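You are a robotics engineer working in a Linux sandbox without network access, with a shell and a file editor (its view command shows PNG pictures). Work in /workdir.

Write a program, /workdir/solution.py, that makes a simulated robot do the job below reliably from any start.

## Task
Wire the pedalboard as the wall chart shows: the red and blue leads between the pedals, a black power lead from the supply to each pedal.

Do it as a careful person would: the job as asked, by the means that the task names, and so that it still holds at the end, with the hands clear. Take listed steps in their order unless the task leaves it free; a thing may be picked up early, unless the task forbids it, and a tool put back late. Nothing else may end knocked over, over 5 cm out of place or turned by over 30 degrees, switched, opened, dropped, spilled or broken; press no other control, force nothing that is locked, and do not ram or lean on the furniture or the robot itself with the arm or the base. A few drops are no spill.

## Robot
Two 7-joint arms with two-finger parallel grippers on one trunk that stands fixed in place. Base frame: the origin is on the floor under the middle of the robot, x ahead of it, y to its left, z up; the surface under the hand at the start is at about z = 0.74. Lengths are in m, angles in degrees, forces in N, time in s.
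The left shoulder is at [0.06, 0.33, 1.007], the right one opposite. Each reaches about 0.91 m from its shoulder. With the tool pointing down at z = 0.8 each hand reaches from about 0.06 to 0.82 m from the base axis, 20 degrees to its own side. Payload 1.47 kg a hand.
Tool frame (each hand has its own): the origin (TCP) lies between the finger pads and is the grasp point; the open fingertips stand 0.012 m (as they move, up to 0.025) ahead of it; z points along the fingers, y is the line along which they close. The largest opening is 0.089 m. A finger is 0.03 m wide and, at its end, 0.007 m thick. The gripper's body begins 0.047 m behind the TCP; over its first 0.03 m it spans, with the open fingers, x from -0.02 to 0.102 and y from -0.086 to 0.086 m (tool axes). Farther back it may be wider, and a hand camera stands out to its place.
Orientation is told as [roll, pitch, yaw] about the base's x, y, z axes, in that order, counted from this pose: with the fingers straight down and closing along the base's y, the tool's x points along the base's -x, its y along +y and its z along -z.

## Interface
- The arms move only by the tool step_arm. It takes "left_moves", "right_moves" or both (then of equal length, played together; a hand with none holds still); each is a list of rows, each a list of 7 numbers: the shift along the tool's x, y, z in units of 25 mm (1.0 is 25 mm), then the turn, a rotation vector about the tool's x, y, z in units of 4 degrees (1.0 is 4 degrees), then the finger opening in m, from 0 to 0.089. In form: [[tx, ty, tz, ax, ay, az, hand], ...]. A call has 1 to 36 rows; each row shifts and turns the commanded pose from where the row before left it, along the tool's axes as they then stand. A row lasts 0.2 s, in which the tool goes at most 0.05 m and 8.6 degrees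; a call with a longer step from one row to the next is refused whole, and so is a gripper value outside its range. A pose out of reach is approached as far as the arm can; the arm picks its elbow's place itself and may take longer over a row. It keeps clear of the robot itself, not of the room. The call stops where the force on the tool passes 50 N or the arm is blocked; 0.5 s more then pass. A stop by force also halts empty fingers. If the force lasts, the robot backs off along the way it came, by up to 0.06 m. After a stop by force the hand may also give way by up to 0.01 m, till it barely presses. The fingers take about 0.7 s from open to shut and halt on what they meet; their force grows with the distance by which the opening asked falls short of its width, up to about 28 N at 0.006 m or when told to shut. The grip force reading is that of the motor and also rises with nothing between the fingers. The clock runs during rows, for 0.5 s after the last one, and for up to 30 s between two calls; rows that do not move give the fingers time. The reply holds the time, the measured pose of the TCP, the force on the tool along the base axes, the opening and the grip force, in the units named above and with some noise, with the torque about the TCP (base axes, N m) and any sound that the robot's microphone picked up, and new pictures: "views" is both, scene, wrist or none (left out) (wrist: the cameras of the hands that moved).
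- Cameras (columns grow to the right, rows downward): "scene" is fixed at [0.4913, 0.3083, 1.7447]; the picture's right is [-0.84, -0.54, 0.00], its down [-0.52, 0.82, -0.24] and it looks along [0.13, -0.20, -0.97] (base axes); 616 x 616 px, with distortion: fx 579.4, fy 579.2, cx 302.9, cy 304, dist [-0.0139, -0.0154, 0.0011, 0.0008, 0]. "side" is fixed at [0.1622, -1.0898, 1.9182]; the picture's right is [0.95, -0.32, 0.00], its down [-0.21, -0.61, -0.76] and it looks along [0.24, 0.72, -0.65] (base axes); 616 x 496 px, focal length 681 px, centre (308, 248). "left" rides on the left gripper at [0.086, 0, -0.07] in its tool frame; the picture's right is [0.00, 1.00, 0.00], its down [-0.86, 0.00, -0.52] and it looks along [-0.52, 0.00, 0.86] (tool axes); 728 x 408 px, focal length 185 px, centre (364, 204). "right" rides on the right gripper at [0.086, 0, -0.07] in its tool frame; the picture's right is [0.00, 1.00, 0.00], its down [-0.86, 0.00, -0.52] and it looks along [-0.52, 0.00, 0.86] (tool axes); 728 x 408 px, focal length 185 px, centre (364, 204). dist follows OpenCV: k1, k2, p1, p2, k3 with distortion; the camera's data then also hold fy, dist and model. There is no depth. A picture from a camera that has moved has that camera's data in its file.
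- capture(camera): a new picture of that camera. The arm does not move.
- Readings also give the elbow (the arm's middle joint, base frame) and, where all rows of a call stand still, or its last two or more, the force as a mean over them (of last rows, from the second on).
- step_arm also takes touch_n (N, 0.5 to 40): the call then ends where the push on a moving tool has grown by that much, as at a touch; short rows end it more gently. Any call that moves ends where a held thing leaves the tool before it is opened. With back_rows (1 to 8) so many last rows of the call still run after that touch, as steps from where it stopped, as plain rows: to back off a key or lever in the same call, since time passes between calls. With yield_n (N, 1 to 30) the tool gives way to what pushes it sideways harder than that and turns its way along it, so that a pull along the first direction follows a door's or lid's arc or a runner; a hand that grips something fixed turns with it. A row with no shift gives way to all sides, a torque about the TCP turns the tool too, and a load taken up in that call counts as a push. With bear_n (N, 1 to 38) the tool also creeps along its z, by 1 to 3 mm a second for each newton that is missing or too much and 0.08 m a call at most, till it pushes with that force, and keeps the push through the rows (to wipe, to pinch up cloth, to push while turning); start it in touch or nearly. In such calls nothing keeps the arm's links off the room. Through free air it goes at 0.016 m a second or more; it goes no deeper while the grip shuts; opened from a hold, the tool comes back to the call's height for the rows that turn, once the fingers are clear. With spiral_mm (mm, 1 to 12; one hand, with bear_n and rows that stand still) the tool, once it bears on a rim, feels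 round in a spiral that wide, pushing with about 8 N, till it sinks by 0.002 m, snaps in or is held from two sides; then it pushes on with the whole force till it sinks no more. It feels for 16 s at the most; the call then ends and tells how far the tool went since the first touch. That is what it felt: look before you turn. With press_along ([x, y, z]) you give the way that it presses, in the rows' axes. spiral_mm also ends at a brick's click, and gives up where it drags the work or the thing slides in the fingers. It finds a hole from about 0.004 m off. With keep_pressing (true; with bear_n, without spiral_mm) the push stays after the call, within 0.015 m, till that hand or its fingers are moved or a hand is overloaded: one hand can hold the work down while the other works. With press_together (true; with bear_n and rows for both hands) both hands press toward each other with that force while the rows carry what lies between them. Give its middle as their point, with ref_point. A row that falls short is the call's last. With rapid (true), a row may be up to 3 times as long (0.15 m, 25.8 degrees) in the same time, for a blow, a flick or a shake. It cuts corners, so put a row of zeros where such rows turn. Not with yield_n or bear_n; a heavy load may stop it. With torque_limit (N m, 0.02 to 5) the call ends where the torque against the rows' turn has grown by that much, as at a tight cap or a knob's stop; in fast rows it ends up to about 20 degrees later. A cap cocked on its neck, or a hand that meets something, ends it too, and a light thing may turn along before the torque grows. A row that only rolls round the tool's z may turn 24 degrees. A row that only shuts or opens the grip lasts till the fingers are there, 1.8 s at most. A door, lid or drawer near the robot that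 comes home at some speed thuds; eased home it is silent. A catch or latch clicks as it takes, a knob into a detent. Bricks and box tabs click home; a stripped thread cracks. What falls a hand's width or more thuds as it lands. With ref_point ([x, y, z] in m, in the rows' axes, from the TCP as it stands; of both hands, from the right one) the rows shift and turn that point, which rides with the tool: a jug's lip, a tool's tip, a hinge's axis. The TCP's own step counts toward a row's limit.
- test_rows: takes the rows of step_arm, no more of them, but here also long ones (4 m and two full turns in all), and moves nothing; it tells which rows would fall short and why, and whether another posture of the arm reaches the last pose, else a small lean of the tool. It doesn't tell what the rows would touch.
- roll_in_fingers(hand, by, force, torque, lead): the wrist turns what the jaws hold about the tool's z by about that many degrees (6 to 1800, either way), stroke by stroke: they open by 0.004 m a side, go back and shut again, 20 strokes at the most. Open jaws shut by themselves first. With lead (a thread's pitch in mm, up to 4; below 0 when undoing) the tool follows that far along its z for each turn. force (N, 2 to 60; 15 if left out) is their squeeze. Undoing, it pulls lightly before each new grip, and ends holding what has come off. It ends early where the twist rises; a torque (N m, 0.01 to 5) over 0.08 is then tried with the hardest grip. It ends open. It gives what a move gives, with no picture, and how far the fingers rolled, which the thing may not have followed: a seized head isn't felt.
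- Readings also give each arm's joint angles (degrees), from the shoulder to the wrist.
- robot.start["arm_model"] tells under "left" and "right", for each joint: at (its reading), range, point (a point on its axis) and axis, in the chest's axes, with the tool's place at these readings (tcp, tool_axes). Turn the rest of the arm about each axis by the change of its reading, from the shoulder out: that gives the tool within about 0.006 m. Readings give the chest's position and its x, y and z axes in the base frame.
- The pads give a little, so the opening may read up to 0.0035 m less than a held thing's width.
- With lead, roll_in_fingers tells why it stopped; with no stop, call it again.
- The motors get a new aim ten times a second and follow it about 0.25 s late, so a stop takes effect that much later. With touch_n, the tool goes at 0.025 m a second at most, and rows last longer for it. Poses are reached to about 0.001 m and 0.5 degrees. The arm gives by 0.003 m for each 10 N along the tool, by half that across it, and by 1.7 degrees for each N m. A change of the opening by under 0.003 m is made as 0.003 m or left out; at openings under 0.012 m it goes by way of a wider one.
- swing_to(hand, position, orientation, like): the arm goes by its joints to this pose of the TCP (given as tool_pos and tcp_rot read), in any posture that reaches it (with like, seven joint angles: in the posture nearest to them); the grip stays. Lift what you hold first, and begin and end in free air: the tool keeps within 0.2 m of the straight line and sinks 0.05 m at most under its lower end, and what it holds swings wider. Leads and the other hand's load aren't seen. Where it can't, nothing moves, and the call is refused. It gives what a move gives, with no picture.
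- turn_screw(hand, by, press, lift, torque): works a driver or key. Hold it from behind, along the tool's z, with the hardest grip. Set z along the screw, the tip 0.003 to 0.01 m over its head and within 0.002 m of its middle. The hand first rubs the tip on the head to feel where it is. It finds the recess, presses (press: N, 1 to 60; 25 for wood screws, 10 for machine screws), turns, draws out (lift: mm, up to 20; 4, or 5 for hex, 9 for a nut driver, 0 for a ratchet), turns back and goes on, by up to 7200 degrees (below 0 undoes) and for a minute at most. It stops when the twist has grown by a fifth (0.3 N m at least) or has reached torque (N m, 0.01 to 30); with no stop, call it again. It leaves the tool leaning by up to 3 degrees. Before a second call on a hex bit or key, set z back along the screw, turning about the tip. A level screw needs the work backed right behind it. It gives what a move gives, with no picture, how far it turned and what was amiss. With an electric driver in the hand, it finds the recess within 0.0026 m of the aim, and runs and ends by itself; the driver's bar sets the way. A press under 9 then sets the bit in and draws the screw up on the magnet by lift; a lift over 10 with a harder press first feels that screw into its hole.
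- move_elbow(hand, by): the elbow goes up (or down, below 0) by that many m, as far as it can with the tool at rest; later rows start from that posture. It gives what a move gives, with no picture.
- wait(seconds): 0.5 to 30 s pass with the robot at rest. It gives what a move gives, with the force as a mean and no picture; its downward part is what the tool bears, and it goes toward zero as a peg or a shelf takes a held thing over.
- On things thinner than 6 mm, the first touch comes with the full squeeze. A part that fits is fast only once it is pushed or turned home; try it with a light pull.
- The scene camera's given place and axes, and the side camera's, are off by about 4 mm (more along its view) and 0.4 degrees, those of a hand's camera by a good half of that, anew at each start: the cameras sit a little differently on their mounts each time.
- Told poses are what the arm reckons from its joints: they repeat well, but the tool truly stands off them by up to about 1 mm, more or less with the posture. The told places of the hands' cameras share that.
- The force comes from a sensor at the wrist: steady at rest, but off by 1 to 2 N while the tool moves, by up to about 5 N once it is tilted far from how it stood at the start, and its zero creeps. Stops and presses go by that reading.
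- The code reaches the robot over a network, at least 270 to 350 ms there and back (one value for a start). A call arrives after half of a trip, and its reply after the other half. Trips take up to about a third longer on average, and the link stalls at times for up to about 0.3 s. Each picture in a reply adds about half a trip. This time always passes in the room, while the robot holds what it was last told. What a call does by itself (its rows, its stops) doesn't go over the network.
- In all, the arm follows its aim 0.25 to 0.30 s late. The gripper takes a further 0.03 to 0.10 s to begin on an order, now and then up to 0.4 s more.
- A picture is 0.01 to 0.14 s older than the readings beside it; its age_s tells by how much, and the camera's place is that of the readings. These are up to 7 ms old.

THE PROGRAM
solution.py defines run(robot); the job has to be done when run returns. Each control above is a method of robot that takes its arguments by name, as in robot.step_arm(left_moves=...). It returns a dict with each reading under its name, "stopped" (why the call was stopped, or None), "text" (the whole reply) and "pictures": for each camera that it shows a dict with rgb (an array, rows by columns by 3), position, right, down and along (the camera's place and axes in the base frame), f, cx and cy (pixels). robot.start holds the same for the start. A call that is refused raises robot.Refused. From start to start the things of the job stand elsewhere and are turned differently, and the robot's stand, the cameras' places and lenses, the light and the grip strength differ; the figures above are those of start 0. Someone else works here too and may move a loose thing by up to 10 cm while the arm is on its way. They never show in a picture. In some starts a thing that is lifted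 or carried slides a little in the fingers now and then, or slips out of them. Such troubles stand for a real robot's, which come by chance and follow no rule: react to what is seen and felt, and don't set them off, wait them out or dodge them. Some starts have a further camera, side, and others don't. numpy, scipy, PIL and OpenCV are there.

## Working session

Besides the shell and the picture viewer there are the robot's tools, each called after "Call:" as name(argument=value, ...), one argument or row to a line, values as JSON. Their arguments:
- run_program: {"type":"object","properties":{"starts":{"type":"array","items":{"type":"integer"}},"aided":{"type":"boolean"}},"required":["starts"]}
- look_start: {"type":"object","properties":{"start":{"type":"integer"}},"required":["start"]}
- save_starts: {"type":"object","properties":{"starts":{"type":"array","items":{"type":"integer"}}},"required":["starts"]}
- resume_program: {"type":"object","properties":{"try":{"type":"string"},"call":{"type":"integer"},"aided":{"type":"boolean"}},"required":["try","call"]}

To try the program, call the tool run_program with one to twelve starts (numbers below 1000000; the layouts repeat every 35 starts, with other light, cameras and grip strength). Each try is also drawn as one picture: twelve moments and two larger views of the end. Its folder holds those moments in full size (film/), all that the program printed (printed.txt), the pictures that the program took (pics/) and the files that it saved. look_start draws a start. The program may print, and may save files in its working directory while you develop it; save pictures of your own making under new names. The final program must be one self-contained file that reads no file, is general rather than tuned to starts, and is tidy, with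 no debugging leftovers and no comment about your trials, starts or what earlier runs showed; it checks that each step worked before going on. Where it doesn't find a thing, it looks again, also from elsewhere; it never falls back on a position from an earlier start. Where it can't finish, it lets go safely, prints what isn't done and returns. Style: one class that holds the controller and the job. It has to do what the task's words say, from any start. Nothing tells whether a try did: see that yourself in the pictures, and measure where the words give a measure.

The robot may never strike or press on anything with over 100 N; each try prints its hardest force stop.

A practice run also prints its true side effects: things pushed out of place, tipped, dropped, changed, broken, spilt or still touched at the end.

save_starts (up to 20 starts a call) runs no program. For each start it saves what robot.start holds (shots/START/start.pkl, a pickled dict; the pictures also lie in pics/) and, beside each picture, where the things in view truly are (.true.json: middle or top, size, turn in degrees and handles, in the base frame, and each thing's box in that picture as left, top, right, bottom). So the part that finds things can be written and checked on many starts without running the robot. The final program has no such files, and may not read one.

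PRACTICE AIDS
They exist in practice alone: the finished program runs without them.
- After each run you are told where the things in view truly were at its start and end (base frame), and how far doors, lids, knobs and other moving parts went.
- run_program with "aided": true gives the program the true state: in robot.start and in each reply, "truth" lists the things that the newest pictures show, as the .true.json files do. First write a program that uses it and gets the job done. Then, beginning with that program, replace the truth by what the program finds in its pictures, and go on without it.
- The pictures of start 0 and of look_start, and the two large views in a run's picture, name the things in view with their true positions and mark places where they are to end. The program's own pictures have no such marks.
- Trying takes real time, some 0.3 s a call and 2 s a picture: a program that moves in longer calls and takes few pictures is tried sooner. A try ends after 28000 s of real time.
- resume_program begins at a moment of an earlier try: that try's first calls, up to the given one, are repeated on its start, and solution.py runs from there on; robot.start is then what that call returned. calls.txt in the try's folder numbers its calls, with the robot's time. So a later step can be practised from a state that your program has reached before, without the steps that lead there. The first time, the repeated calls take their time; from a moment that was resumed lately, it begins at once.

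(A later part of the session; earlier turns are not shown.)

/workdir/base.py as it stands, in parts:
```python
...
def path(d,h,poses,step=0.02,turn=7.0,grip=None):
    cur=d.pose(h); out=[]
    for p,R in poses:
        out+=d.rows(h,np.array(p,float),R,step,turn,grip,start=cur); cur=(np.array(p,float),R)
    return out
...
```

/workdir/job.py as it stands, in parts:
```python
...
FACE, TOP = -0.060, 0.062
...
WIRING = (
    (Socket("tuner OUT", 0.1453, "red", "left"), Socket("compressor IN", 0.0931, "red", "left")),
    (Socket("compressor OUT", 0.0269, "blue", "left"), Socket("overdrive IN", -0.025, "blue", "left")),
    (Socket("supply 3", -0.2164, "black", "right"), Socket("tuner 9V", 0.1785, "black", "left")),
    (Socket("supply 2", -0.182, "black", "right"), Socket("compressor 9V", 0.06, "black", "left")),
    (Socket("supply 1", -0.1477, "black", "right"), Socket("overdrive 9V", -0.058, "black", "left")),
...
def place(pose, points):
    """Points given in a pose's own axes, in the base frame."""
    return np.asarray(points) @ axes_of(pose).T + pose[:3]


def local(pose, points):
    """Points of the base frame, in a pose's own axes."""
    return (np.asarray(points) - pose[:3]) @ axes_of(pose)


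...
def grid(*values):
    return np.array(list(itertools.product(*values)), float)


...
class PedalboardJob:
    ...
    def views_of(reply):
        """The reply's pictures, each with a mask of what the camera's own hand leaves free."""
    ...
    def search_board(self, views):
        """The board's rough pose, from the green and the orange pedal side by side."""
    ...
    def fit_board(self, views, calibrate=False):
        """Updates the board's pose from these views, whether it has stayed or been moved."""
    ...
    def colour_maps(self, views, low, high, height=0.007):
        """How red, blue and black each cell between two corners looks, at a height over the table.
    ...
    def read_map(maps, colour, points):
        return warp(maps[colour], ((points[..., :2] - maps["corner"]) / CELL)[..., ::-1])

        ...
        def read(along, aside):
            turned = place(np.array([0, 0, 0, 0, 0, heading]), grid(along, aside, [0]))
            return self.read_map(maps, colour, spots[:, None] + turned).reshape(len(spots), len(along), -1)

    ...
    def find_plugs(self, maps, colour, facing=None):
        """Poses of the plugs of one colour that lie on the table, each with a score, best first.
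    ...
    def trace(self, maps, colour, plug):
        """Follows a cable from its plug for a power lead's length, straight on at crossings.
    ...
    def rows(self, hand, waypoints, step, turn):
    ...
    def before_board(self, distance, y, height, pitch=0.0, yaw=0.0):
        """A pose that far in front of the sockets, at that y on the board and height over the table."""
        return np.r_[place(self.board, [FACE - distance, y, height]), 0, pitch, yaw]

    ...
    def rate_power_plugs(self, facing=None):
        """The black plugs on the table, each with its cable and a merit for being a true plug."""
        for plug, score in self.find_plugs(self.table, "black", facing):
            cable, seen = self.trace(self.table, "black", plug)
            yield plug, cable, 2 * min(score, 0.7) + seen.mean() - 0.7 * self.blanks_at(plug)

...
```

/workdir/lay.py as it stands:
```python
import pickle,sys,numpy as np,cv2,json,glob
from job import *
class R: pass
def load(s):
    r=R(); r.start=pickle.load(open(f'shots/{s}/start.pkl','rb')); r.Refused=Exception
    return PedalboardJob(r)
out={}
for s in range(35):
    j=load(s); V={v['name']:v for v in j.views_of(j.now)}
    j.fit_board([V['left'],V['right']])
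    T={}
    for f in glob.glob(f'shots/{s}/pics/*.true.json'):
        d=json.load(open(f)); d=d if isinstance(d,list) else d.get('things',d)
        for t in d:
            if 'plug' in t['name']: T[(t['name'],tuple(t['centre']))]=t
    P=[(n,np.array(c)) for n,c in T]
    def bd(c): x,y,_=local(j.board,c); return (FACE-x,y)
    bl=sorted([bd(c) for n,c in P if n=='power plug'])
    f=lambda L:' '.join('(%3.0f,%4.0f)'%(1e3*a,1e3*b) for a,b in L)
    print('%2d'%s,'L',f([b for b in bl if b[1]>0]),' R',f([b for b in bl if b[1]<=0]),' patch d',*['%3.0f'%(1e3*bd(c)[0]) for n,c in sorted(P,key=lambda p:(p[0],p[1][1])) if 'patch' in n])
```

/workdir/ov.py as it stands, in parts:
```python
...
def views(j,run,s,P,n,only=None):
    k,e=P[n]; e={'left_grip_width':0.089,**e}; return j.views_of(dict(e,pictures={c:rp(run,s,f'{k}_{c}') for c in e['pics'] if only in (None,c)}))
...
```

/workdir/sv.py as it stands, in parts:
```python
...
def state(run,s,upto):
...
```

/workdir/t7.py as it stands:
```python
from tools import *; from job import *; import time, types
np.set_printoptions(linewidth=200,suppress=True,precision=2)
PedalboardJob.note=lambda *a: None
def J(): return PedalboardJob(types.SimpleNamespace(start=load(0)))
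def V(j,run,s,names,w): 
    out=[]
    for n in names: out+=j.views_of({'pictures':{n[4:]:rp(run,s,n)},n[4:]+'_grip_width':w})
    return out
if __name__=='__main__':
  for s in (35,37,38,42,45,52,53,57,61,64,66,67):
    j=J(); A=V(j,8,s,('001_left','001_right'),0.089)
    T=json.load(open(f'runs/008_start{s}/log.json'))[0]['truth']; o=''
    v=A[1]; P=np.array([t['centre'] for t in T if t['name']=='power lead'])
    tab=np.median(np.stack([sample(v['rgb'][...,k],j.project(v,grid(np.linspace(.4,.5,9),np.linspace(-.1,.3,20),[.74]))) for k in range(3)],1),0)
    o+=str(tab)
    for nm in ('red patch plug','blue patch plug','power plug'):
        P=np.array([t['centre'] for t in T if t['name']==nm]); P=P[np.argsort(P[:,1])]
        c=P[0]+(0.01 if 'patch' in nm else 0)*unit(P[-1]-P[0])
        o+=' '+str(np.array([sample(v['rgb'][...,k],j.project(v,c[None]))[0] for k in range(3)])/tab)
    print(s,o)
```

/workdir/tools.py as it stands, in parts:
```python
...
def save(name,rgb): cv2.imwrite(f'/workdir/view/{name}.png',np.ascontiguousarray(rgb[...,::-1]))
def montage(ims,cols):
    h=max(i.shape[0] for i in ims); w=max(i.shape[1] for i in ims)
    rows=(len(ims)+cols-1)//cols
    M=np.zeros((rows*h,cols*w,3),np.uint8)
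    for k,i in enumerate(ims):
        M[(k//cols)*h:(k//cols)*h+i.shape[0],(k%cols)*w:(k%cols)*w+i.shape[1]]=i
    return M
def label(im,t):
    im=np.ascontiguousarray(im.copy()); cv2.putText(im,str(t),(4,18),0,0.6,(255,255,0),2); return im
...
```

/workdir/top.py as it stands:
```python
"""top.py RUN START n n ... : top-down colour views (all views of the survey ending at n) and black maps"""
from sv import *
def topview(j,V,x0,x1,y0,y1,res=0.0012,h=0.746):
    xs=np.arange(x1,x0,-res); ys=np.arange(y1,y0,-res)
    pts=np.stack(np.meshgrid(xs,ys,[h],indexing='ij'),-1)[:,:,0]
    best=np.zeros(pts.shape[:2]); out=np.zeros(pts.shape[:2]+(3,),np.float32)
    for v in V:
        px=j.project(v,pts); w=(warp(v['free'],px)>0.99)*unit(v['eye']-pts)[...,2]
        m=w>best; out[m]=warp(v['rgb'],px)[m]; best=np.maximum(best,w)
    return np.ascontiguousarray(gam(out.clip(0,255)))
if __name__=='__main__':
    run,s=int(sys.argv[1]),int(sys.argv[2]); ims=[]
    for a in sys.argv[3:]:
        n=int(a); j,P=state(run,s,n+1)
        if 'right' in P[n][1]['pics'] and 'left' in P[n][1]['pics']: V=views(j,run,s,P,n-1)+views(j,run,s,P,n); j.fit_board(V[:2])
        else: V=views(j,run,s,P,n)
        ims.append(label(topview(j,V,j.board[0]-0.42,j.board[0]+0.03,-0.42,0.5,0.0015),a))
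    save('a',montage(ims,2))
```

```bash
cd /workdir && for r in 030_start196 041_start476; do echo $r; grep -E ' (sockets?|plan|follower|SETBACK|pull|pulling|pulled|eased) ' runs/$r/notes.txt | cut -c1-130 | grep -v sockets | head -24; done; python top.py 45 721 10 148 163 176 && echo ok
```

```text
030_start196
9 t=32 socket tuner OUT
9 t=32 plan [607.0 332.5 746.0 0.0 0.0 78.0] left [0. 0. 0.] False
24 t=74 socket tuner OUT
24 t=74 plan [624.8 221.5 747.0 0.0 0.0 276.0] left [  0.   0. 180.] True
51 t=136 socket compressor IN
51 t=136 plan [473.2 179.5 747.0 0.0 0.0 228.0] left [  0.   0. 180.] True
78 t=198 socket compressor OUT
78 t=198 plan [598.0 92.5 747.0 0.0 0.0 84.0] left [  0.   0. 180.] True
105 t=259 socket overdrive IN
105 t=259 plan [495.3 44.5 747.0 0.0 0.0 234.0] left [  0.   0. 180.] True
131 t=319 socket supply 3
131 t=319 plan [526.1 -180.5 746.0 0.0 0.0 270.0] right [  0.   0. 180.] True
142 t=341 follower [550.1 284.5 746.0 0.0 0.0 84.0] -0.0597
161 t=392 socket tuner 9V
161 t=392 plan [551.3 287.5 746.0 0.0 0.0 78.0] left [  0.   0. 180.] True
188 t=457 socket supply 2
188 t=457 plan [609.8 -176.0 746.0 0.0 0.0 270.0] right [  0.   0. 180.] True
199 t=478 follower [525.8 290.5 746.0 0.0 0.0 96.0] -0.0695
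218 t=536 socket compressor 9V
218 t=536 plan [521.5 293.5 746.0 0.0 0.0 102.0] left [  0.   0. 180.] True
245 t=610 socket supply 1
245 t=610 plan [456.7 -99.5 746.0 0.0 0.0 270.0] right [  0.   0. 180.] True
256 t=631 follower [485.2 371.5 746.0 0.0 0.0 84.0] 0.0115
258 t=633 follower [482.2 350.5 746.0 0.0 0.0 84.0] -0.0095
041_start476
9 t=31 socket tuner OUT
9 t=31 plan [606.9 334.0 746.0 0.0 0.0 84.0] left [0. 0. 0.] False
17 t=60 eased [ 0.2 -0.2 -0.2] 
25 t=80 socket tuner OUT
25 t=80 plan [625.7 223.0 747.0 0.0 0.0 276.0] left [  0.   0. 180.] True
39 t=112 SETBACK the red plug slipped out of the fingers
43 t=119 socket tuner OUT
43 t=119 SETBACK the red plug cannot be gripped where it lies
47 t=129 socket tuner OUT
47 t=129 pull [605.8 290.5 747.0 0.0 0.0 30.0] [572.7 268.3 747.0 0.0 0.0 42.0] left 27
50 t=141 pulling [0.8 -0.1 1.7 0.1 0.2 0.0]
51 t=142 pulling 0.0044
54 t=153 pulled [-1.3 2.3 10.8 0.1 -0.3 0.0] 0.0044
60 t=167 socket tuner OUT
60 t=167 plan [491.8 256.0 747.0 0.0 0.0 54.0] left [  0.   0. 180.] True
72 t=191 SETBACK the red plug slipped out of the fingers
76 t=199 socket tuner OUT
76 t=199 plan [546.4 223.0 747.0 0.0 0.0 48.0] left [  0.   0. 180.] True
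90 t=228 SETBACK the red plug slipped out of the fingers
94 t=236 socket tuner OUT
94 t=236 plan [451.9 172.0 747.0 0.0 0.0 216.0] left [  0.   0. 180.] True
121 t=300 socket compressor IN
121 t=300 plan [460.1 206.5 747.0 0.0 0.0 210.0] left [  0.   0. 180.] True
155 t=373 socket compressor OUT
ok
```

View /workdir/view/a.png

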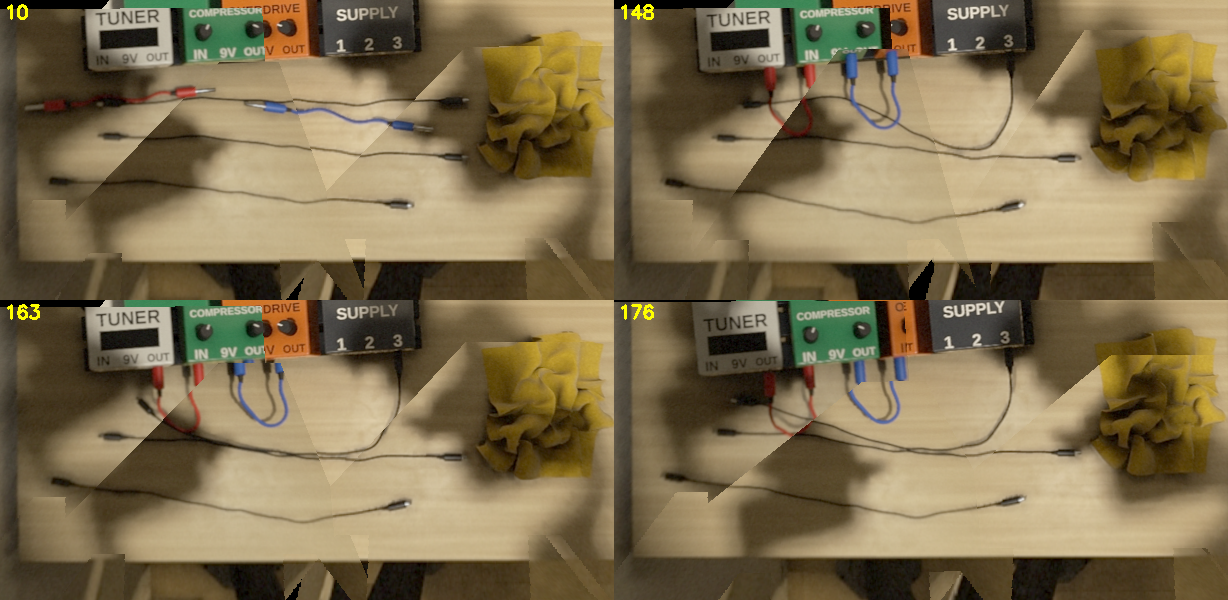

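```bash
cd /workdir && python lay.py; python - <<'E'
from sv import *
j,P=state(45,721,11)
V=views(j,45,721,P,9)+views(j,45,721,P,10); j.fit_board(V[:2])
j.table=j.colour_maps(V,(j.board[0]-0.4,-0.5),(j.board[0]+0.05,0.56))
for p,s in j.find_plugs(j.table,'black'): 
    x,y,_=local(j.board,p[:3]); print(np.round(p[[0,1,5]],3),round(float(s),2),round(FACE-x,3),round(y,3))
E
```

```text
[  0.46  -0.1  264.  ] 0.83 0.226 -0.209
[  0.52  -0.18 264.  ] 0.77 0.162 -0.297
[ 0.49  0.41 90.  ] 0.76 0.164 0.302
[ 0.56  0.33 84.  ] 0.65 0.102 0.216
[ 0.36  0.19 90.  ] 0.52 0.306 0.087
[  0.61  -0.18 276.  ] 0.52 0.077 -0.3
[ 0.61  0.33 84.  ] 0.48 0.051 0.213
[ 0.6   0.12 96.  ] 0.46 0.064 0.005
[  0.36   0.15 258.  ] 0.33 0.311 0.045
[  0.6   -0.19 252.  ] 0.28 0.086 -0.306
[  0.4    0.48 174.  ] 0.27 0.25 0.373
[  0.6    0.07 246.  ] 0.26 0.076 -0.051
[  0.46  -0.07 102.  ] 0.26 0.225 -0.181
[  0.53  -0.15 102.  ] 0.2 0.159 -0.269Traceback (most recent call last):
  File "/workdir/lay.py", line 10, in <module>
    j.fit_board([V['left'],V['right']])
    ~~~~~~~~~~~^^^^^^^^^^^^^^^^^^^^^^^^
  File "/workdir/job.py", line 326, in fit_board
    self.note("fit", [(a, round(s, 2), *(1e3 * (p - self.board)[:2]).round().tolist()) for p, _, a, s in fits])
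    ^^^^^^^^^
AttributeError: 'PedalboardJob' object has no attribute 'note'
```

```bash
cd /workdir && cat ov.py | head -40; cat last.py; ls runs/044_start721/pics | wc -l; cat runs/044_start721/printed.txt; python - <<'E'
import glob,json,re,numpy as np
from job import *
def vec(s): return np.array([float(x) for x in s.split()])*[1e-3,1e-3,1e-3,1,1,1]
out=[]
for d in sorted(glob.glob('runs/03[0-9]_start*')+glob.glob('runs/04[0-5]_start*')):
    try: N=open(d+'/notes.txt').read().splitlines()
    except: continue
    for i,l in enumerate(N):
        p=l.split()
        if p[2]=='sockets': B=vec(re.search(r'\[(.*?)\]',l).group(1))
        if p[2]=='socket': cur=' '.join(p[3:])
        if p[2]=='plan': direct=p[-1]
        if p[2]=='grasp' and ('9V' in cur or 'supply' in cur):
            q=vec(re.search(r'\[(.*?)\]',l).group(1)); x,y,_=local(B,q[:3])
            nxt=[m for m in N[i:i+60] if 'SETBACK' in m or ' sockets ' in m][:1]
            if FACE-x<0.125 and y>-0.1: out.append((round(1e3*(FACE-x)),round(1e3*y),round(q[5]-B[5]),q[3],cur,direct,d[5:],p[0],nxt[0].split(None,2)[2][:40] if nxt and 'SETBACK' in nxt[0] else ''))
for o in sorted(out): print(*o)
E
```

```text
from t7 import *
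from lg import L
import glob,os
def picsof(run,s):
    """call number -> {camera: picture}"""
    G=L(run,s); files=sorted(glob.glob(f'/workdir/runs/{run:03d}_start{s}/pics/*.json')); files=[f for f in files if 'true' not in f]
    nums=sorted({os.path.basename(f).split('_')[0] for f in files},key=int)
    calls=[e for e in G if e['pics']]
    assert len(nums)==len(calls),(len(nums),len(calls))
    return {e['n']:(k,e) for k,e in zip(nums,calls)}
def views(j,run,s,P,n,only=None):
    k,e=P[n]; e={'left_grip_width':0.089,**e}; return j.views_of(dict(e,pictures={c:rp(run,s,f'{k}_{c}') for c in e['pics'] if only in (None,c)}))
def crop(j,v,c,size=0.045,out=300):
    p=j.project(v,c[None])[0]; r=size*v['f']/((c-v['eye'])@v['axes'][2]); k=out/(2*r)
    M=np.array([[k,0,out/2-k*p[0]],[0,k,out/2-k*p[1]]])
    return np.ascontiguousarray(gam(cv2.warpAffine(v['rgb'],M,(out,out),flags=cv2.INTER_CUBIC).clip(0,255))),M
if __name__=='__main__':
  ims=[]
  for s,ns,col in ((13,(24,25,42,43),'red'),(13,(68,69,103,104),'blue'),(70,(7,8,71,72),'red')):
    j=J(); P=picsof(12,s)
    for n in ns:
        if n not in P: print('no',n,list(P)); continue
        v=views(j,12,s,P,n,'left')[0]; e=P[n][1]
        T=[t for t in e['truth'] if t['name']==col+' patch plug']; t=min(T,key=lambda t:math.dist(t['centre'][:2],e['left_tool_pos'][:2]))
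        ims.append(label(crop(j,v,np.array(t['centre']),0.06,360)[0],f"{s}/{n} t{t['tilt']}"))
  save('a',montage(ims,4))
"""last.py RUN START... : the left and right wrist pictures of the last survey, cropped round the sockets"""
import sys,glob,re,cv2,numpy as np
run=int(sys.argv[1]); rows=[]
for s in sys.argv[2:]:
    fs=sorted(glob.glob(f'runs/{run:03d}_start{s}/pics/*_left.png'),key=lambda f:int(re.findall(r'(\d+)_left',f)[0]))
    l=cv2.imread(fs[-2]); r=cv2.imread(fs[-2].replace('left','right'))
    ims=[cv2.resize(i[40:240,190:540],None,fx=1.8,fy=1.8,interpolation=cv2.INTER_CUBIC) for i in (l,r)]
    im=np.hstack(ims); im=(255*(im/255.)**0.6).astype(np.uint8)
    cv2.putText(im,s,(5,20),0,0.7,(0,255,255),2); rows.append(im)
cv2.imwrite('view/last.png',np.vstack(rows))
250
Setback: the black plug is held back
Setback: the fingers landed on something beside the black plug
Setback: the fingers missed the black cable
Setback: the fingers landed on something beside the black plug
Setback: the black plug is no longer there
All ten plugs are home.
45 185 78 -4.0 tuner 9V False 045_start721 190 SETBACK the black plug is held back
48 200 79 0.0 tuner 9V True 045_start721 218 SETBACK the plug did not snap into tuner
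53 175 86 -12.0 tuner 9V False 045_start721 154 SETBACK the black plug is held back
54 192 74 0.0 tuner 9V True 045_start721 253 
77 222 91 0.0 tuner 9V True 031_start221 183 
85 171 74 0.0 tuner 9V True 036_start427 218 
85 220 90 0.0 tuner 9V True 035_start361 268 
86 179 86 0.0 tuner 9V True 036_start427 186 SETBACK the black plug slipped out of th
87 175 81 0.0 tuner 9V True 036_start427 202 SETBACK the black plug slipped out of th
88 219 85 0.0 tuner 9V True 030_start195 174 
89 193 85 0.0 tuner 9V True 032_start197 171 
98 203 89 0.0 tuner 9V True 031_start176 156 
103 163 82 0.0 compressor 9V True 034_start205 225 
105 173 88 0.0 tuner 9V True 031_start182 186 
106 179 80 0.0 compressor 9V True 045_start721 310 
107 208 81 0.0 tuner 9V True 030_start190 197 
108 184 82 0.0 compressor 9V True 034_start202 211 
108 191 102 0.0 tuner 9V True 030_start227 154 
108 262 66 0.0 tuner 9V True 042_start556 266 
109 171 81 0.0 tuner 9V True 030_start196 167 
110 147 77 0.0 compressor 9V True 042_start523 263 
111 197 76 0.0 tuner 9V True 034_start283 154 
112 151 81 0.0 tuner 9V True 032_start201 154 
114 42 17 0.0 compressor 9V True 035_start382 310 SETBACK the black plug slipped out of th
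116 133 79 0.0 compressor 9V True 036_start418 302 
116 154 84 0.0 tuner 9V True 040_start339 173 
117 154 85 0.0 tuner 9V True 040_start479 171 
118 164 82 0.0 tuner 9V True 041_start476 250 
120 86 89 0.0 tuner 9V True 034_start209 174 
120 222 87 0.0 tuner 9V True 031_start214 154 
122 139 85 0.0 tuner 9V True 041_start339 209 
123 146 101 0.0 tuner 9V True 034_start203 169 
123 229 91 0.0 compressor 9V True 040_start206 266 
124 115 85 0.0 tuner 9V True 035_start339 227 
```

```bash
cd /workdir && cat > fr.py <<'E'
from sv import *
import json,re,pickle
from multiprocessing import Pool
def truth(s):
    T={}
    for f in glob.glob(f'shots/{s%35}/pics/*.true.json'):
        d=json.load(open(f)); d=d if isinstance(d,list) else d.get('things',d)
        for t in d:
            if t['name']=='power plug': T[tuple(t['centre'])]=1
    return [np.array(c) for c in T]
def one(d):
    run,s=int(d[5:8]),int(d.split('start')[1])
    try:
        n=[int(l.split()[0]) for l in open(d+'/notes.txt') if l.split()[2]=='sockets'][0]
        j,P=state(run,s,n+1); j.seated=set()
        V=views(j,run,s,P,n-1)+views(j,run,s,P,n); j.fit_board(V[:2])
    except Exception as e: return []
    j.table=j.colour_maps(V,(j.board[0]-0.4,-0.5),(j.board[0]+0.05,0.56)); T=truth(s); out=[]; used=set()
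    for p,sc in j.find_plugs(j.table,'black'):
        x,y,_=local(j.board,p[:3])
        if FACE-x<0.095 and -0.12<y<0.33:
            c,seen=j.trace(j.table,'black',p); k=int(np.argmin([math.dist(p[:2],t[:2]) for t in T])); ok=math.dist(p[:2],T[k][:2])<0.015
            if ok: used.add(k)
            ahead=max(j.read_map(j.table,col,place(p,grid(np.linspace(-0.04,0.04,17),np.linspace(-0.012,0.012,9),[0]))[None]).mean() for col in ('red','blue'))
            out.append((ok,s%35,run,s,round(1e3*(FACE-x)),round(1e3*y),int(p[5]),round(float(sc),2),round(seen.mean(),2),round(float(ahead),2)))
    for k,t in enumerate(T):
        x,y,_=local(j.board,t)
        if k not in used and FACE-x<0.09 and -0.12<y<0.33: out.append((True,s%35,run,s,round(1e3*(FACE-x)),round(1e3*y),'MISSED',0,0,0))
    return out
if __name__=='__main__':
    D=sorted(glob.glob('runs/03[0-9]_start*')+glob.glob('runs/04[0125]_start*'))
    with Pool(6) as p: R=sum(p.map(one,D),[])
    for r in sorted(R,key=lambda r:(not r[0],r[1],r[2])): 
        if r[0] or r[7]>0.35: print(*r)
E
nproc; time timeout 560 python fr.py
```

```text
2
True 1 31 176 80 277 90 0.74 0.99 0.0
True 7 31 182 83 218 90 0.93 1.0 0.01
True 7 36 427 85 216 90 0.95 1.0 0.0
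True 11 31 221 74 297 78 0.87 1.0 0.0
True 11 35 361 73 299 78 0.83 1.0 0.0
True 12 30 257 35 195 78 0.68 1.0 0.01
True 15 30 190 73 257 84 0.88 1.0 0.0
True 20 30 195 79 319 84 0.85 1.0 0.0
True 21 30 196 51 214 78 0.78 1.0 0.2
True 21 41 476 51 215 84 0.79 1.0 0.25
True 21 45 721 51 213 84 0.48 0.99 0.19
True 22 32 197 79 259 90 0.87 1.0 0.01
True 30 34 205 87 206 84 0.88 1.0 0.0
True 33 34 208 94 173 84 0.93 1.0 0.01
True 33 36 418 94 173 84 0.89 0.74 0.03
True 33 42 523 94 173 84 0.85 1.0 0.0
False 8 31 183 70 -35 102 0.55 0.58 0.13
False 8 42 568 70 -36 102 0.52 0.57 0.12
False 11 31 221 71 272 282 0.38 0.07 0.01
False 14 33 224 90 112 66 0.38 0.66 0.2
False 16 36 401 83 -109 252 0.43 0.41 0.26
False 16 36 401 79 -50 96 0.36 0.41 0.15
False 16 42 541 83 -106 252 0.36 0.4 0.27
False 17 30 227 89 -32 102 0.55 0.5 0.04
False 17 30 227 89 -73 258 0.42 0.63 0.15
False 20 30 195 84 292 252 0.39 0.05 0.0
False 21 30 196 63 3 96 0.59 0.61 0.12
False 21 41 476 64 4 96 0.53 0.61 0.13
False 21 45 721 64 5 96 0.46 0.62 0.13
False 26 32 201 86 -88 102 0.36 0.5 0.17
False 31 34 206 69 -80 264 0.36 0.33 0.27
False 33 34 208 89 -118 270 0.37 0.3 0.27
real	1m48.596s
user	3m28.089s
sys	0m4.731s
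```

```bash
cd /workdir && cat > top2.py <<'E'
"""top2.py RUN START first last : top views of the surveys of a run without logs"""
from top import *
import os,re
run,s=int(sys.argv[1]),int(sys.argv[2]); d=f'runs/{run:03d}_start{s}/pics/'
K=sorted({f.split('_')[0] for f in os.listdir(d)},key=int)
both=[k for k in K if os.path.exists(d+k+'_left.png') and os.path.exists(d+k+'_right.png')]
j=J()
def V(k): return j.views_of(dict(left_grip_width=0.089,right_grip_width=0.089,pictures={c:rp(run,s,f'{k}_{c}') for c in ('left','right')}))
j.board=j.search_board(V(both[0])); j.fit_board(V(both[1])+V(both[2]),True)
pairs=list(zip(both[3::2],both[4::2])); print(len(pairs),pairs); ims=[]
for i in range(int(sys.argv[3]),int(sys.argv[4])+1):
    W=V(pairs[i][0])+V(pairs[i][1]); j.fit_board(W[:2])
    ims.append(label(topview(j,W,j.board[0]-0.33,j.board[0],-0.25,0.47,0.0016),str(i)))
save('a',montage(ims,3))
E
python top2.py 44 721 5 13 && echo ok
```

```text
18 [('012', '013'), ('048', '050'), ('083', '085'), ('116', '117'), ('147', '148'), ('181', '182'), ('198', '199'), ('212', '213'), ('223', '224'), ('234', '236'), ('245', '246'), ('260', '261'), ('268', '269'), ('297', '298'), ('330', '331'), ('357', '358'), ('391', '392'), ('420', '421')]
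ok
```

View /workdir/view/a.png

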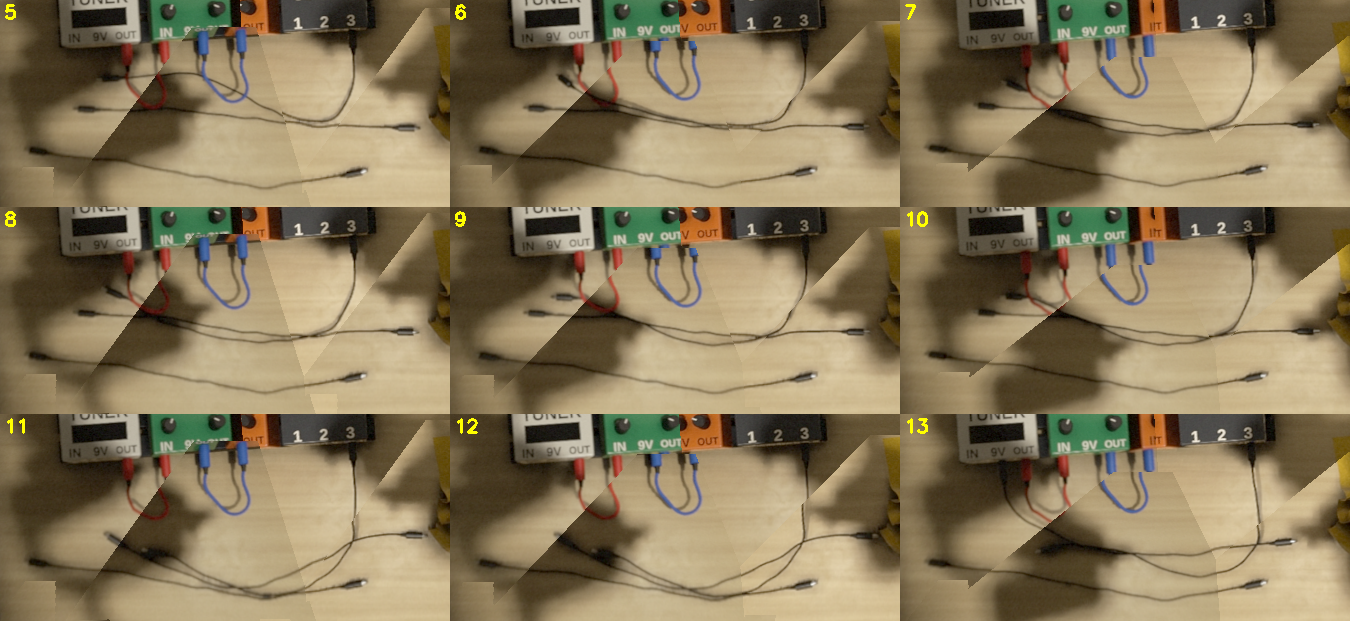

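```bash
cd /workdir && for d in runs/03[0-9]_start* runs/04[0-5]_start*; do [ -f $d/notes.txt ] && awk -v d=$d '$3=="socket"{s=$4" "$5} $3=="pull"{z=$6} $3=="pulling" && NF==4 {w=$4} $3=="pulled"{print substr(d,6),$1,s,z,w,$4,$5,$NF}' $d/notes.txt; done; cat > tl.py <<'E'
from sv import *
import json,re,pickle
from multiprocessing import Pool
def vec(s): return np.array([float(x) for x in s.split()])*[1e-3,1e-3,1e-3,1,1,1]
def one(d):
    run,s=int(d[5:8]),int(d.split('start')[1]); out=[]
    try: N=open(d+'/notes.txt').read().splitlines(); j,P=state(run,s,10**6)
    except Exception: return []
    S={x.name:x for p in WIRING for x in p}; order=list(S)
    for i,l in enumerate(N):
        p=l.split()
        if p[2]=='socket' and p[-1]=='9V':
            n=int(p[0]); name=' '.join(p[3:]); rest=N[i+1:]
            end=[k for k,m in enumerate(rest) if m.split()[2] in('sockets','SETBACK')]; rest=rest[:end[0]] if end else rest
            g=[m for m in rest if m.split()[2]=='grasp']
            if not g: continue
            true=vec(re.search(r'\[(.*?)\]',g[0]).group(1))
            j.board=vec(re.search(r'\[(.*?)\]',N[i-1]).group(1)); j.seated={S[k] for k in order[:order.index(name)]}
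            V=views(j,run,s,P,n-1)+views(j,run,s,P,n)
            j.table=j.colour_maps(V,(j.board[0]-0.4,-0.5),(j.board[0]+0.05,0.56))
            out.append((run,s,n,name,true,j.board.copy(),{k:(v if k=='corner' else v.astype('f2')) for k,v in j.table.items() if k in('black','corner')}))
    return out
if __name__=='__main__':
    D=sorted(glob.glob('runs/03[0-9]_start*')+glob.glob('runs/04[0125]_start*'))
    with Pool(2) as p: R=sum(p.map(one,D),[])
    pickle.dump(R,open('second.pkl','wb')); print(len(R))
E
time timeout 560 python tl.py
```

```text
031_start183 161 tuner 9V 746.0 0.0027 [0.4 -1.8 0.0027
031_start216 164 tuner 9V 746.0 0.0032 [-0.3 0.1 0.0028
032_start191 193 tuner 9V 746.0 0.0028 [-0.0 -0.2 0.0028
032_start198 167 tuner 9V 746.0 0.0029 [-0.8 -1.0 0.0029
032_start224 225 tuner 9V 746.0 0.0027 [-1.4 -1.6 0.0027
033_start224 32 supply 2 746.0 0.0036 [20.9 -58.8 0.0040
033_start224 63 supply 2 746.0 0.0027 [21.0 -58.2 0.0027
033_start224 94 supply 2 746.0 0.0027 [25.7 -57.1 0.0027
033_start224 124 supply 2 746.0 0.0027 [13.9 -59.7 0.0027
034_start207 52 compressor IN 746.0 0.0029 [0.3 -0.1 0.0029
034_start207 230 supply 2 746.0 0.0029 [0.2 -0.2 0.0029
034_start208 241 compressor 9V 746.0 0.0029 [-0.2 -0.5 0.0024
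034_start208 263 compressor 9V 746.0 0.0029 [-0.0 -0.4 0.0029
034_start294 26 tuner OUT 747.0 0.0043 [-0.4 0.6 0.0043
035_start325 356 supply 1 746.0 0.0029 [0.5 -1.4 0.0029
035_start339 405 compressor 9V 746.0 0.0057 [0.2 -0.2 0.0057
035_start339 427 compressor 9V 746.0 0.0053 [-0.2 0.4 0.0048
035_start339 449 compressor 9V 746.0 0.0053 [-0.5 -1.3 0.0053
035_start339 510 supply 1 746.0 0.0027 [-0.8 0.5 0.0027
035_start339 526 supply 1 746.0 0.0021 [16.1 -56.6 0.0021
035_start339 574 supply 1 746.0 0.0027 [46.8 -55.2 0.0027
035_start373 217 tuner 9V 746.0 0.0033 [-0.3 0.2 0.0033
035_start382 263 compressor 9V 746.0 0.0047 [139.1 9.5 0.0044
035_start382 280 compressor 9V 746.0 0.0039 [138.7 16.1 0.0036
035_start382 298 compressor 9V 746.0 0.0029 [-0.3 -0.7 0.0029
035_start382 333 compressor 9V 746.0 0.0031 [-0.2 -1.7 0.0031
036_start325 250 supply 2 746.0 0.0020 [-1.4 -0.8 0.0020
036_start339 541 tuner 9V 746.0 0.0053 [-0.6 -0.4 0.0053
036_start339 571 tuner 9V 746.0 0.0032 [-0.2 -0.7 0.0032
036_start339 593 tuner 9V 746.0 0.0032 [0.4 0.9 0.0032
036_start339 615 tuner 9V 746.0 0.0032 [-1.3 -0.7 0.0032
036_start339 637 tuner 9V 746.0 0.0032 [-1.0 -0.9 0.0032
036_start401 217 tuner 9V 746.0 0.0027 [0.1 -0.2 0.0027
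036_start401 239 tuner 9V 746.0 0.0031 [0.3 -1.0 0.0031
041_start468 224 tuner 9V 746.0 0.0024 [-0.3 -0.4 0.0020
041_start468 267 tuner 9V 746.0 0.0032 [0.1 -0.2 0.0032
041_start468 295 tuner 9V 746.0 0.0032 [0.5 0.1 0.0032
041_start476 54 tuner OUT 747.0 0.0044 [-1.3 2.3 0.0044
042_start541 226 tuner 9V 746.0 0.0020 [0.1 0.0 0.0020
042_start556 314 supply 2 746.0 0.0023 [-0.0 -0.2 0.0023
042_start556 439 supply 2 746.0 0.0029 [76.7 -47.1 0.0029
042_start556 463 supply 2 746.0 0.0029 [137.3 -36.3 0.0029
042_start568 231 tuner 9V 746.0 0.0033 [-0.2 0.7 0.0033
042_start568 253 tuner 9V 746.0 0.0022 [0.3 -1.1 0.0022
045_start721 169 tuner 9V 746.0 0.0036 [107.9 53.3 0.0036
045_start721 205 tuner 9V 746.0 0.0036 [116.7 59.3 0.0036
207
real	1m42.300s
user	3m10.386s
sys	0m4.254s
```

```bash
cd /workdir && cat > tl2.py <<'E'
from sv import *
import pickle
R=pickle.load(open('second.pkl','rb')); j=J(); S={b.name:a for a,b in WIRING}; rows=[]
for run,s,n,name,true,B,M in R:
    if (run,s)==(42,556): continue
    j.board=B; M={'black':M['black'].astype('f4'),'corner':M['corner']}; a=S[name]
    anchor=j.before_board(0.02,a.y,0)
    c,seen=j.trace(M,'black',true); back=math.dist(c[-1,:2],anchor[:2]); near=min(math.dist(q[:2],anchor[:2]) for q in c)
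    f,fs=j.trace(M,'black',j.before_board(0.016,a.y,0.006,0,B[5])); fwd=math.dist(f[-1,:2],true[:2])
    others=[]
    for p,sc in j.find_plugs(M,'black',true[5]):
        if sc>0.55 and math.dist(p[:2],true[:2])>0.02 and local(B,p[:3])[1]>0:
            c2,s2=j.trace(M,'black',p); others.append((math.dist(c2[-1,:2],anchor[:2]),math.dist(f[-1,:2],p[:2])))
    rows.append((name,back,fwd,min([o[0] for o in others],default=9),min([o[1] for o in others],default=9)))
for name in ('tuner 9V','compressor 9V','overdrive 9V'):
    A=np.array([r[1:] for r in rows if r[0]==name])*1e3; print(name,len(A))
    for k,l in enumerate(('true back','true fwd','other back','other fwd')): print('  ',l,np.percentile(A[:,k],[2,5,10,25,50,75,90]).round())
E
timeout 560 python tl2.py
```

```text
tuner 9V 73
   true back [  6.   6.   6.   8.  11. 193. 259.]
   true fwd [ 1.  1.  1.  2.  3. 35. 64.]
   other back [ 32.  44.  61. 122. 160. 190. 205.]
   other fwd [ 14.  29.  38.  55.  73. 107. 123.]
compressor 9V 69
   true back [  5.   6.   6.   8.  10.  21. 210.]
   true fwd [  1.   2.   2.   3.   4.  18. 172.]
   other back [ 87. 122. 171. 192. 228. 264. 289.]
   other fwd [ 42.  47.  52.  79. 118. 175. 243.]
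overdrive 9V 63
   true back [ 5.  6.  8. 13. 31. 40. 70.]
   true fwd [  1.   1.   1.   2.   3.   5. 221.]
   other back [ 357. 1290. 9000. 9000. 9000. 9000. 9000.]
   other fwd [ 152. 1078. 9000. 9000. 9000. 9000. 9000.]
```

```bash
cd /workdir && cat > tl3.py <<'E'
from top import *
import os,re
def report(j,tag):
    a=WIRING[2][0]; j.blanks=[]; anchor=j.before_board(0.016,a.y,0.006,0,j.board[5])
    f,fs=j.trace(j.table,'black',anchor); print(tag,'end',f[-1,[0,1,5]].round(3),'seen',fs.mean().round(2))
    for p,c,m in j.rate_power_plugs(70):
        if m>1.3: print('    ',p[[0,1,5]].round(3),'merit %.2f fwd %.0f back %.0f'%(m,1e3*math.dist(f[-1,:2],p[:2]),1e3*math.dist(c[-1,:2],anchor[:2])))
run,s=44,721; d=f'runs/{run:03d}_start{s}/pics/'
K=sorted({f.split('_')[0] for f in os.listdir(d)},key=int)
both=[k for k in K if os.path.exists(d+k+'_left.png') and os.path.exists(d+k+'_right.png')]
j=J(); j.seated={x for l in WIRING[:2] for x in l}|{WIRING[2][0]}
def V(k): return j.views_of(dict(left_grip_width=0.089,right_grip_width=0.089,pictures={c:rp(run,s,f'{k}_{c}') for c in ('left','right')}))
j.board=j.search_board(V(both[0])); j.fit_board(V(both[1])+V(both[2]),True)
pairs=list(zip(both[3::2],both[4::2]))
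for i in (10,11,12):
    W=V(pairs[i][0])+V(pairs[i][1]); j.fit_board(W[:2]); j.table=j.colour_maps(W,(j.board[0]-0.4,-0.5),(j.board[0]+0.05,0.56)); report(j,i)
for n in (252,260):
    j,P=state(42,556,n+1); W=views(j,42,556,P,n-1)+views(j,42,556,P,n); j.fit_board(W[:2]); j.table=j.colour_maps(W,(j.board[0]-0.4,-0.5),(j.board[0]+0.05,0.56)); report(j,n)
E
python tl3.py
```

```text
10 end [  0.58   0.29 -88.66] seen 0.96
     [ 0.49  0.41 84.  ] merit 2.24 fwd 154 back 212
     [  0.45  -0.1  282.  ] merit 1.95 fwd 406 back 533
     [ 0.56  0.33 90.  ] merit 2.07 fwd 51 back 38
     [ 0.58  0.29 84.  ] merit 1.94 fwd 3 back 174
     [  0.53  -0.18 270.  ] merit 1.93 fwd 476 back 413
     [ 0.55  0.21 72.  ] merit 1.63 fwd 86 back 233
11 end [   0.46    0.23 -103.46] seen 0.91
     [ 0.53  0.29 60.  ] merit 2.22 fwd 79 back 205
     [ 0.49  0.41 78.  ] merit 2.19 fwd 179 back 212
     [  0.53  -0.19 264.  ] merit 2.11 fwd 433 back 406
     [  0.46  -0.1  282.  ] merit 1.88 fwd 333 back 534
     [ 0.51  0.22 72.  ] merit 1.65 fwd 44 back 245
     [ 0.5   0.23 96.  ] merit 1.53 fwd 34 back 231
12 end [  0.5    0.22 -88.78] seen 1.0
     [ 0.52  0.29 54.  ] merit 2.20 fwd 67 back 205
     [ 0.49  0.41 84.  ] merit 2.28 fwd 190 back 211
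     [  0.46  -0.1  282.  ] merit 1.96 fwd 324 back 534
     [ 0.51  0.22 66.  ] merit 1.40 fwd 2 back 236
     [  0.53  -0.2  264.  ] merit 1.70 fwd 428 back 400
     [ 0.5   0.24 96.  ] merit 1.34 fwd 17 back 221
252 end [   0.46    0.32 -110.58] seen 0.88
     [ 0.38  0.39 90.  ] merit 2.40 fwd 106 back 266
     [ 0.48  0.38 72.  ] merit 2.40 fwd 54 back 142
     [  0.48  -0.12 252.  ] merit 2.22 fwd 440 back 481
     [ 0.57  0.29 60.  ] merit 1.92 fwd 115 back 202
     [  0.35  -0.12 270.  ] merit 2.07 fwd 456 back 532
260 end [  0.57   0.33 -98.56] seen 0.98
     [ 0.38  0.39 90.  ] merit 2.40 fwd 201 back 266
     [ 0.48  0.38 72.  ] merit 2.40 fwd 103 back 140
     [  0.48  -0.12 252.  ] merit 2.16 fwd 459 back 480
     [  0.35  -0.12 270.  ] merit 2.02 fwd 498 back 534
     [ 0.57  0.3  66.  ] merit 1.66 fwd 33 back 196
```

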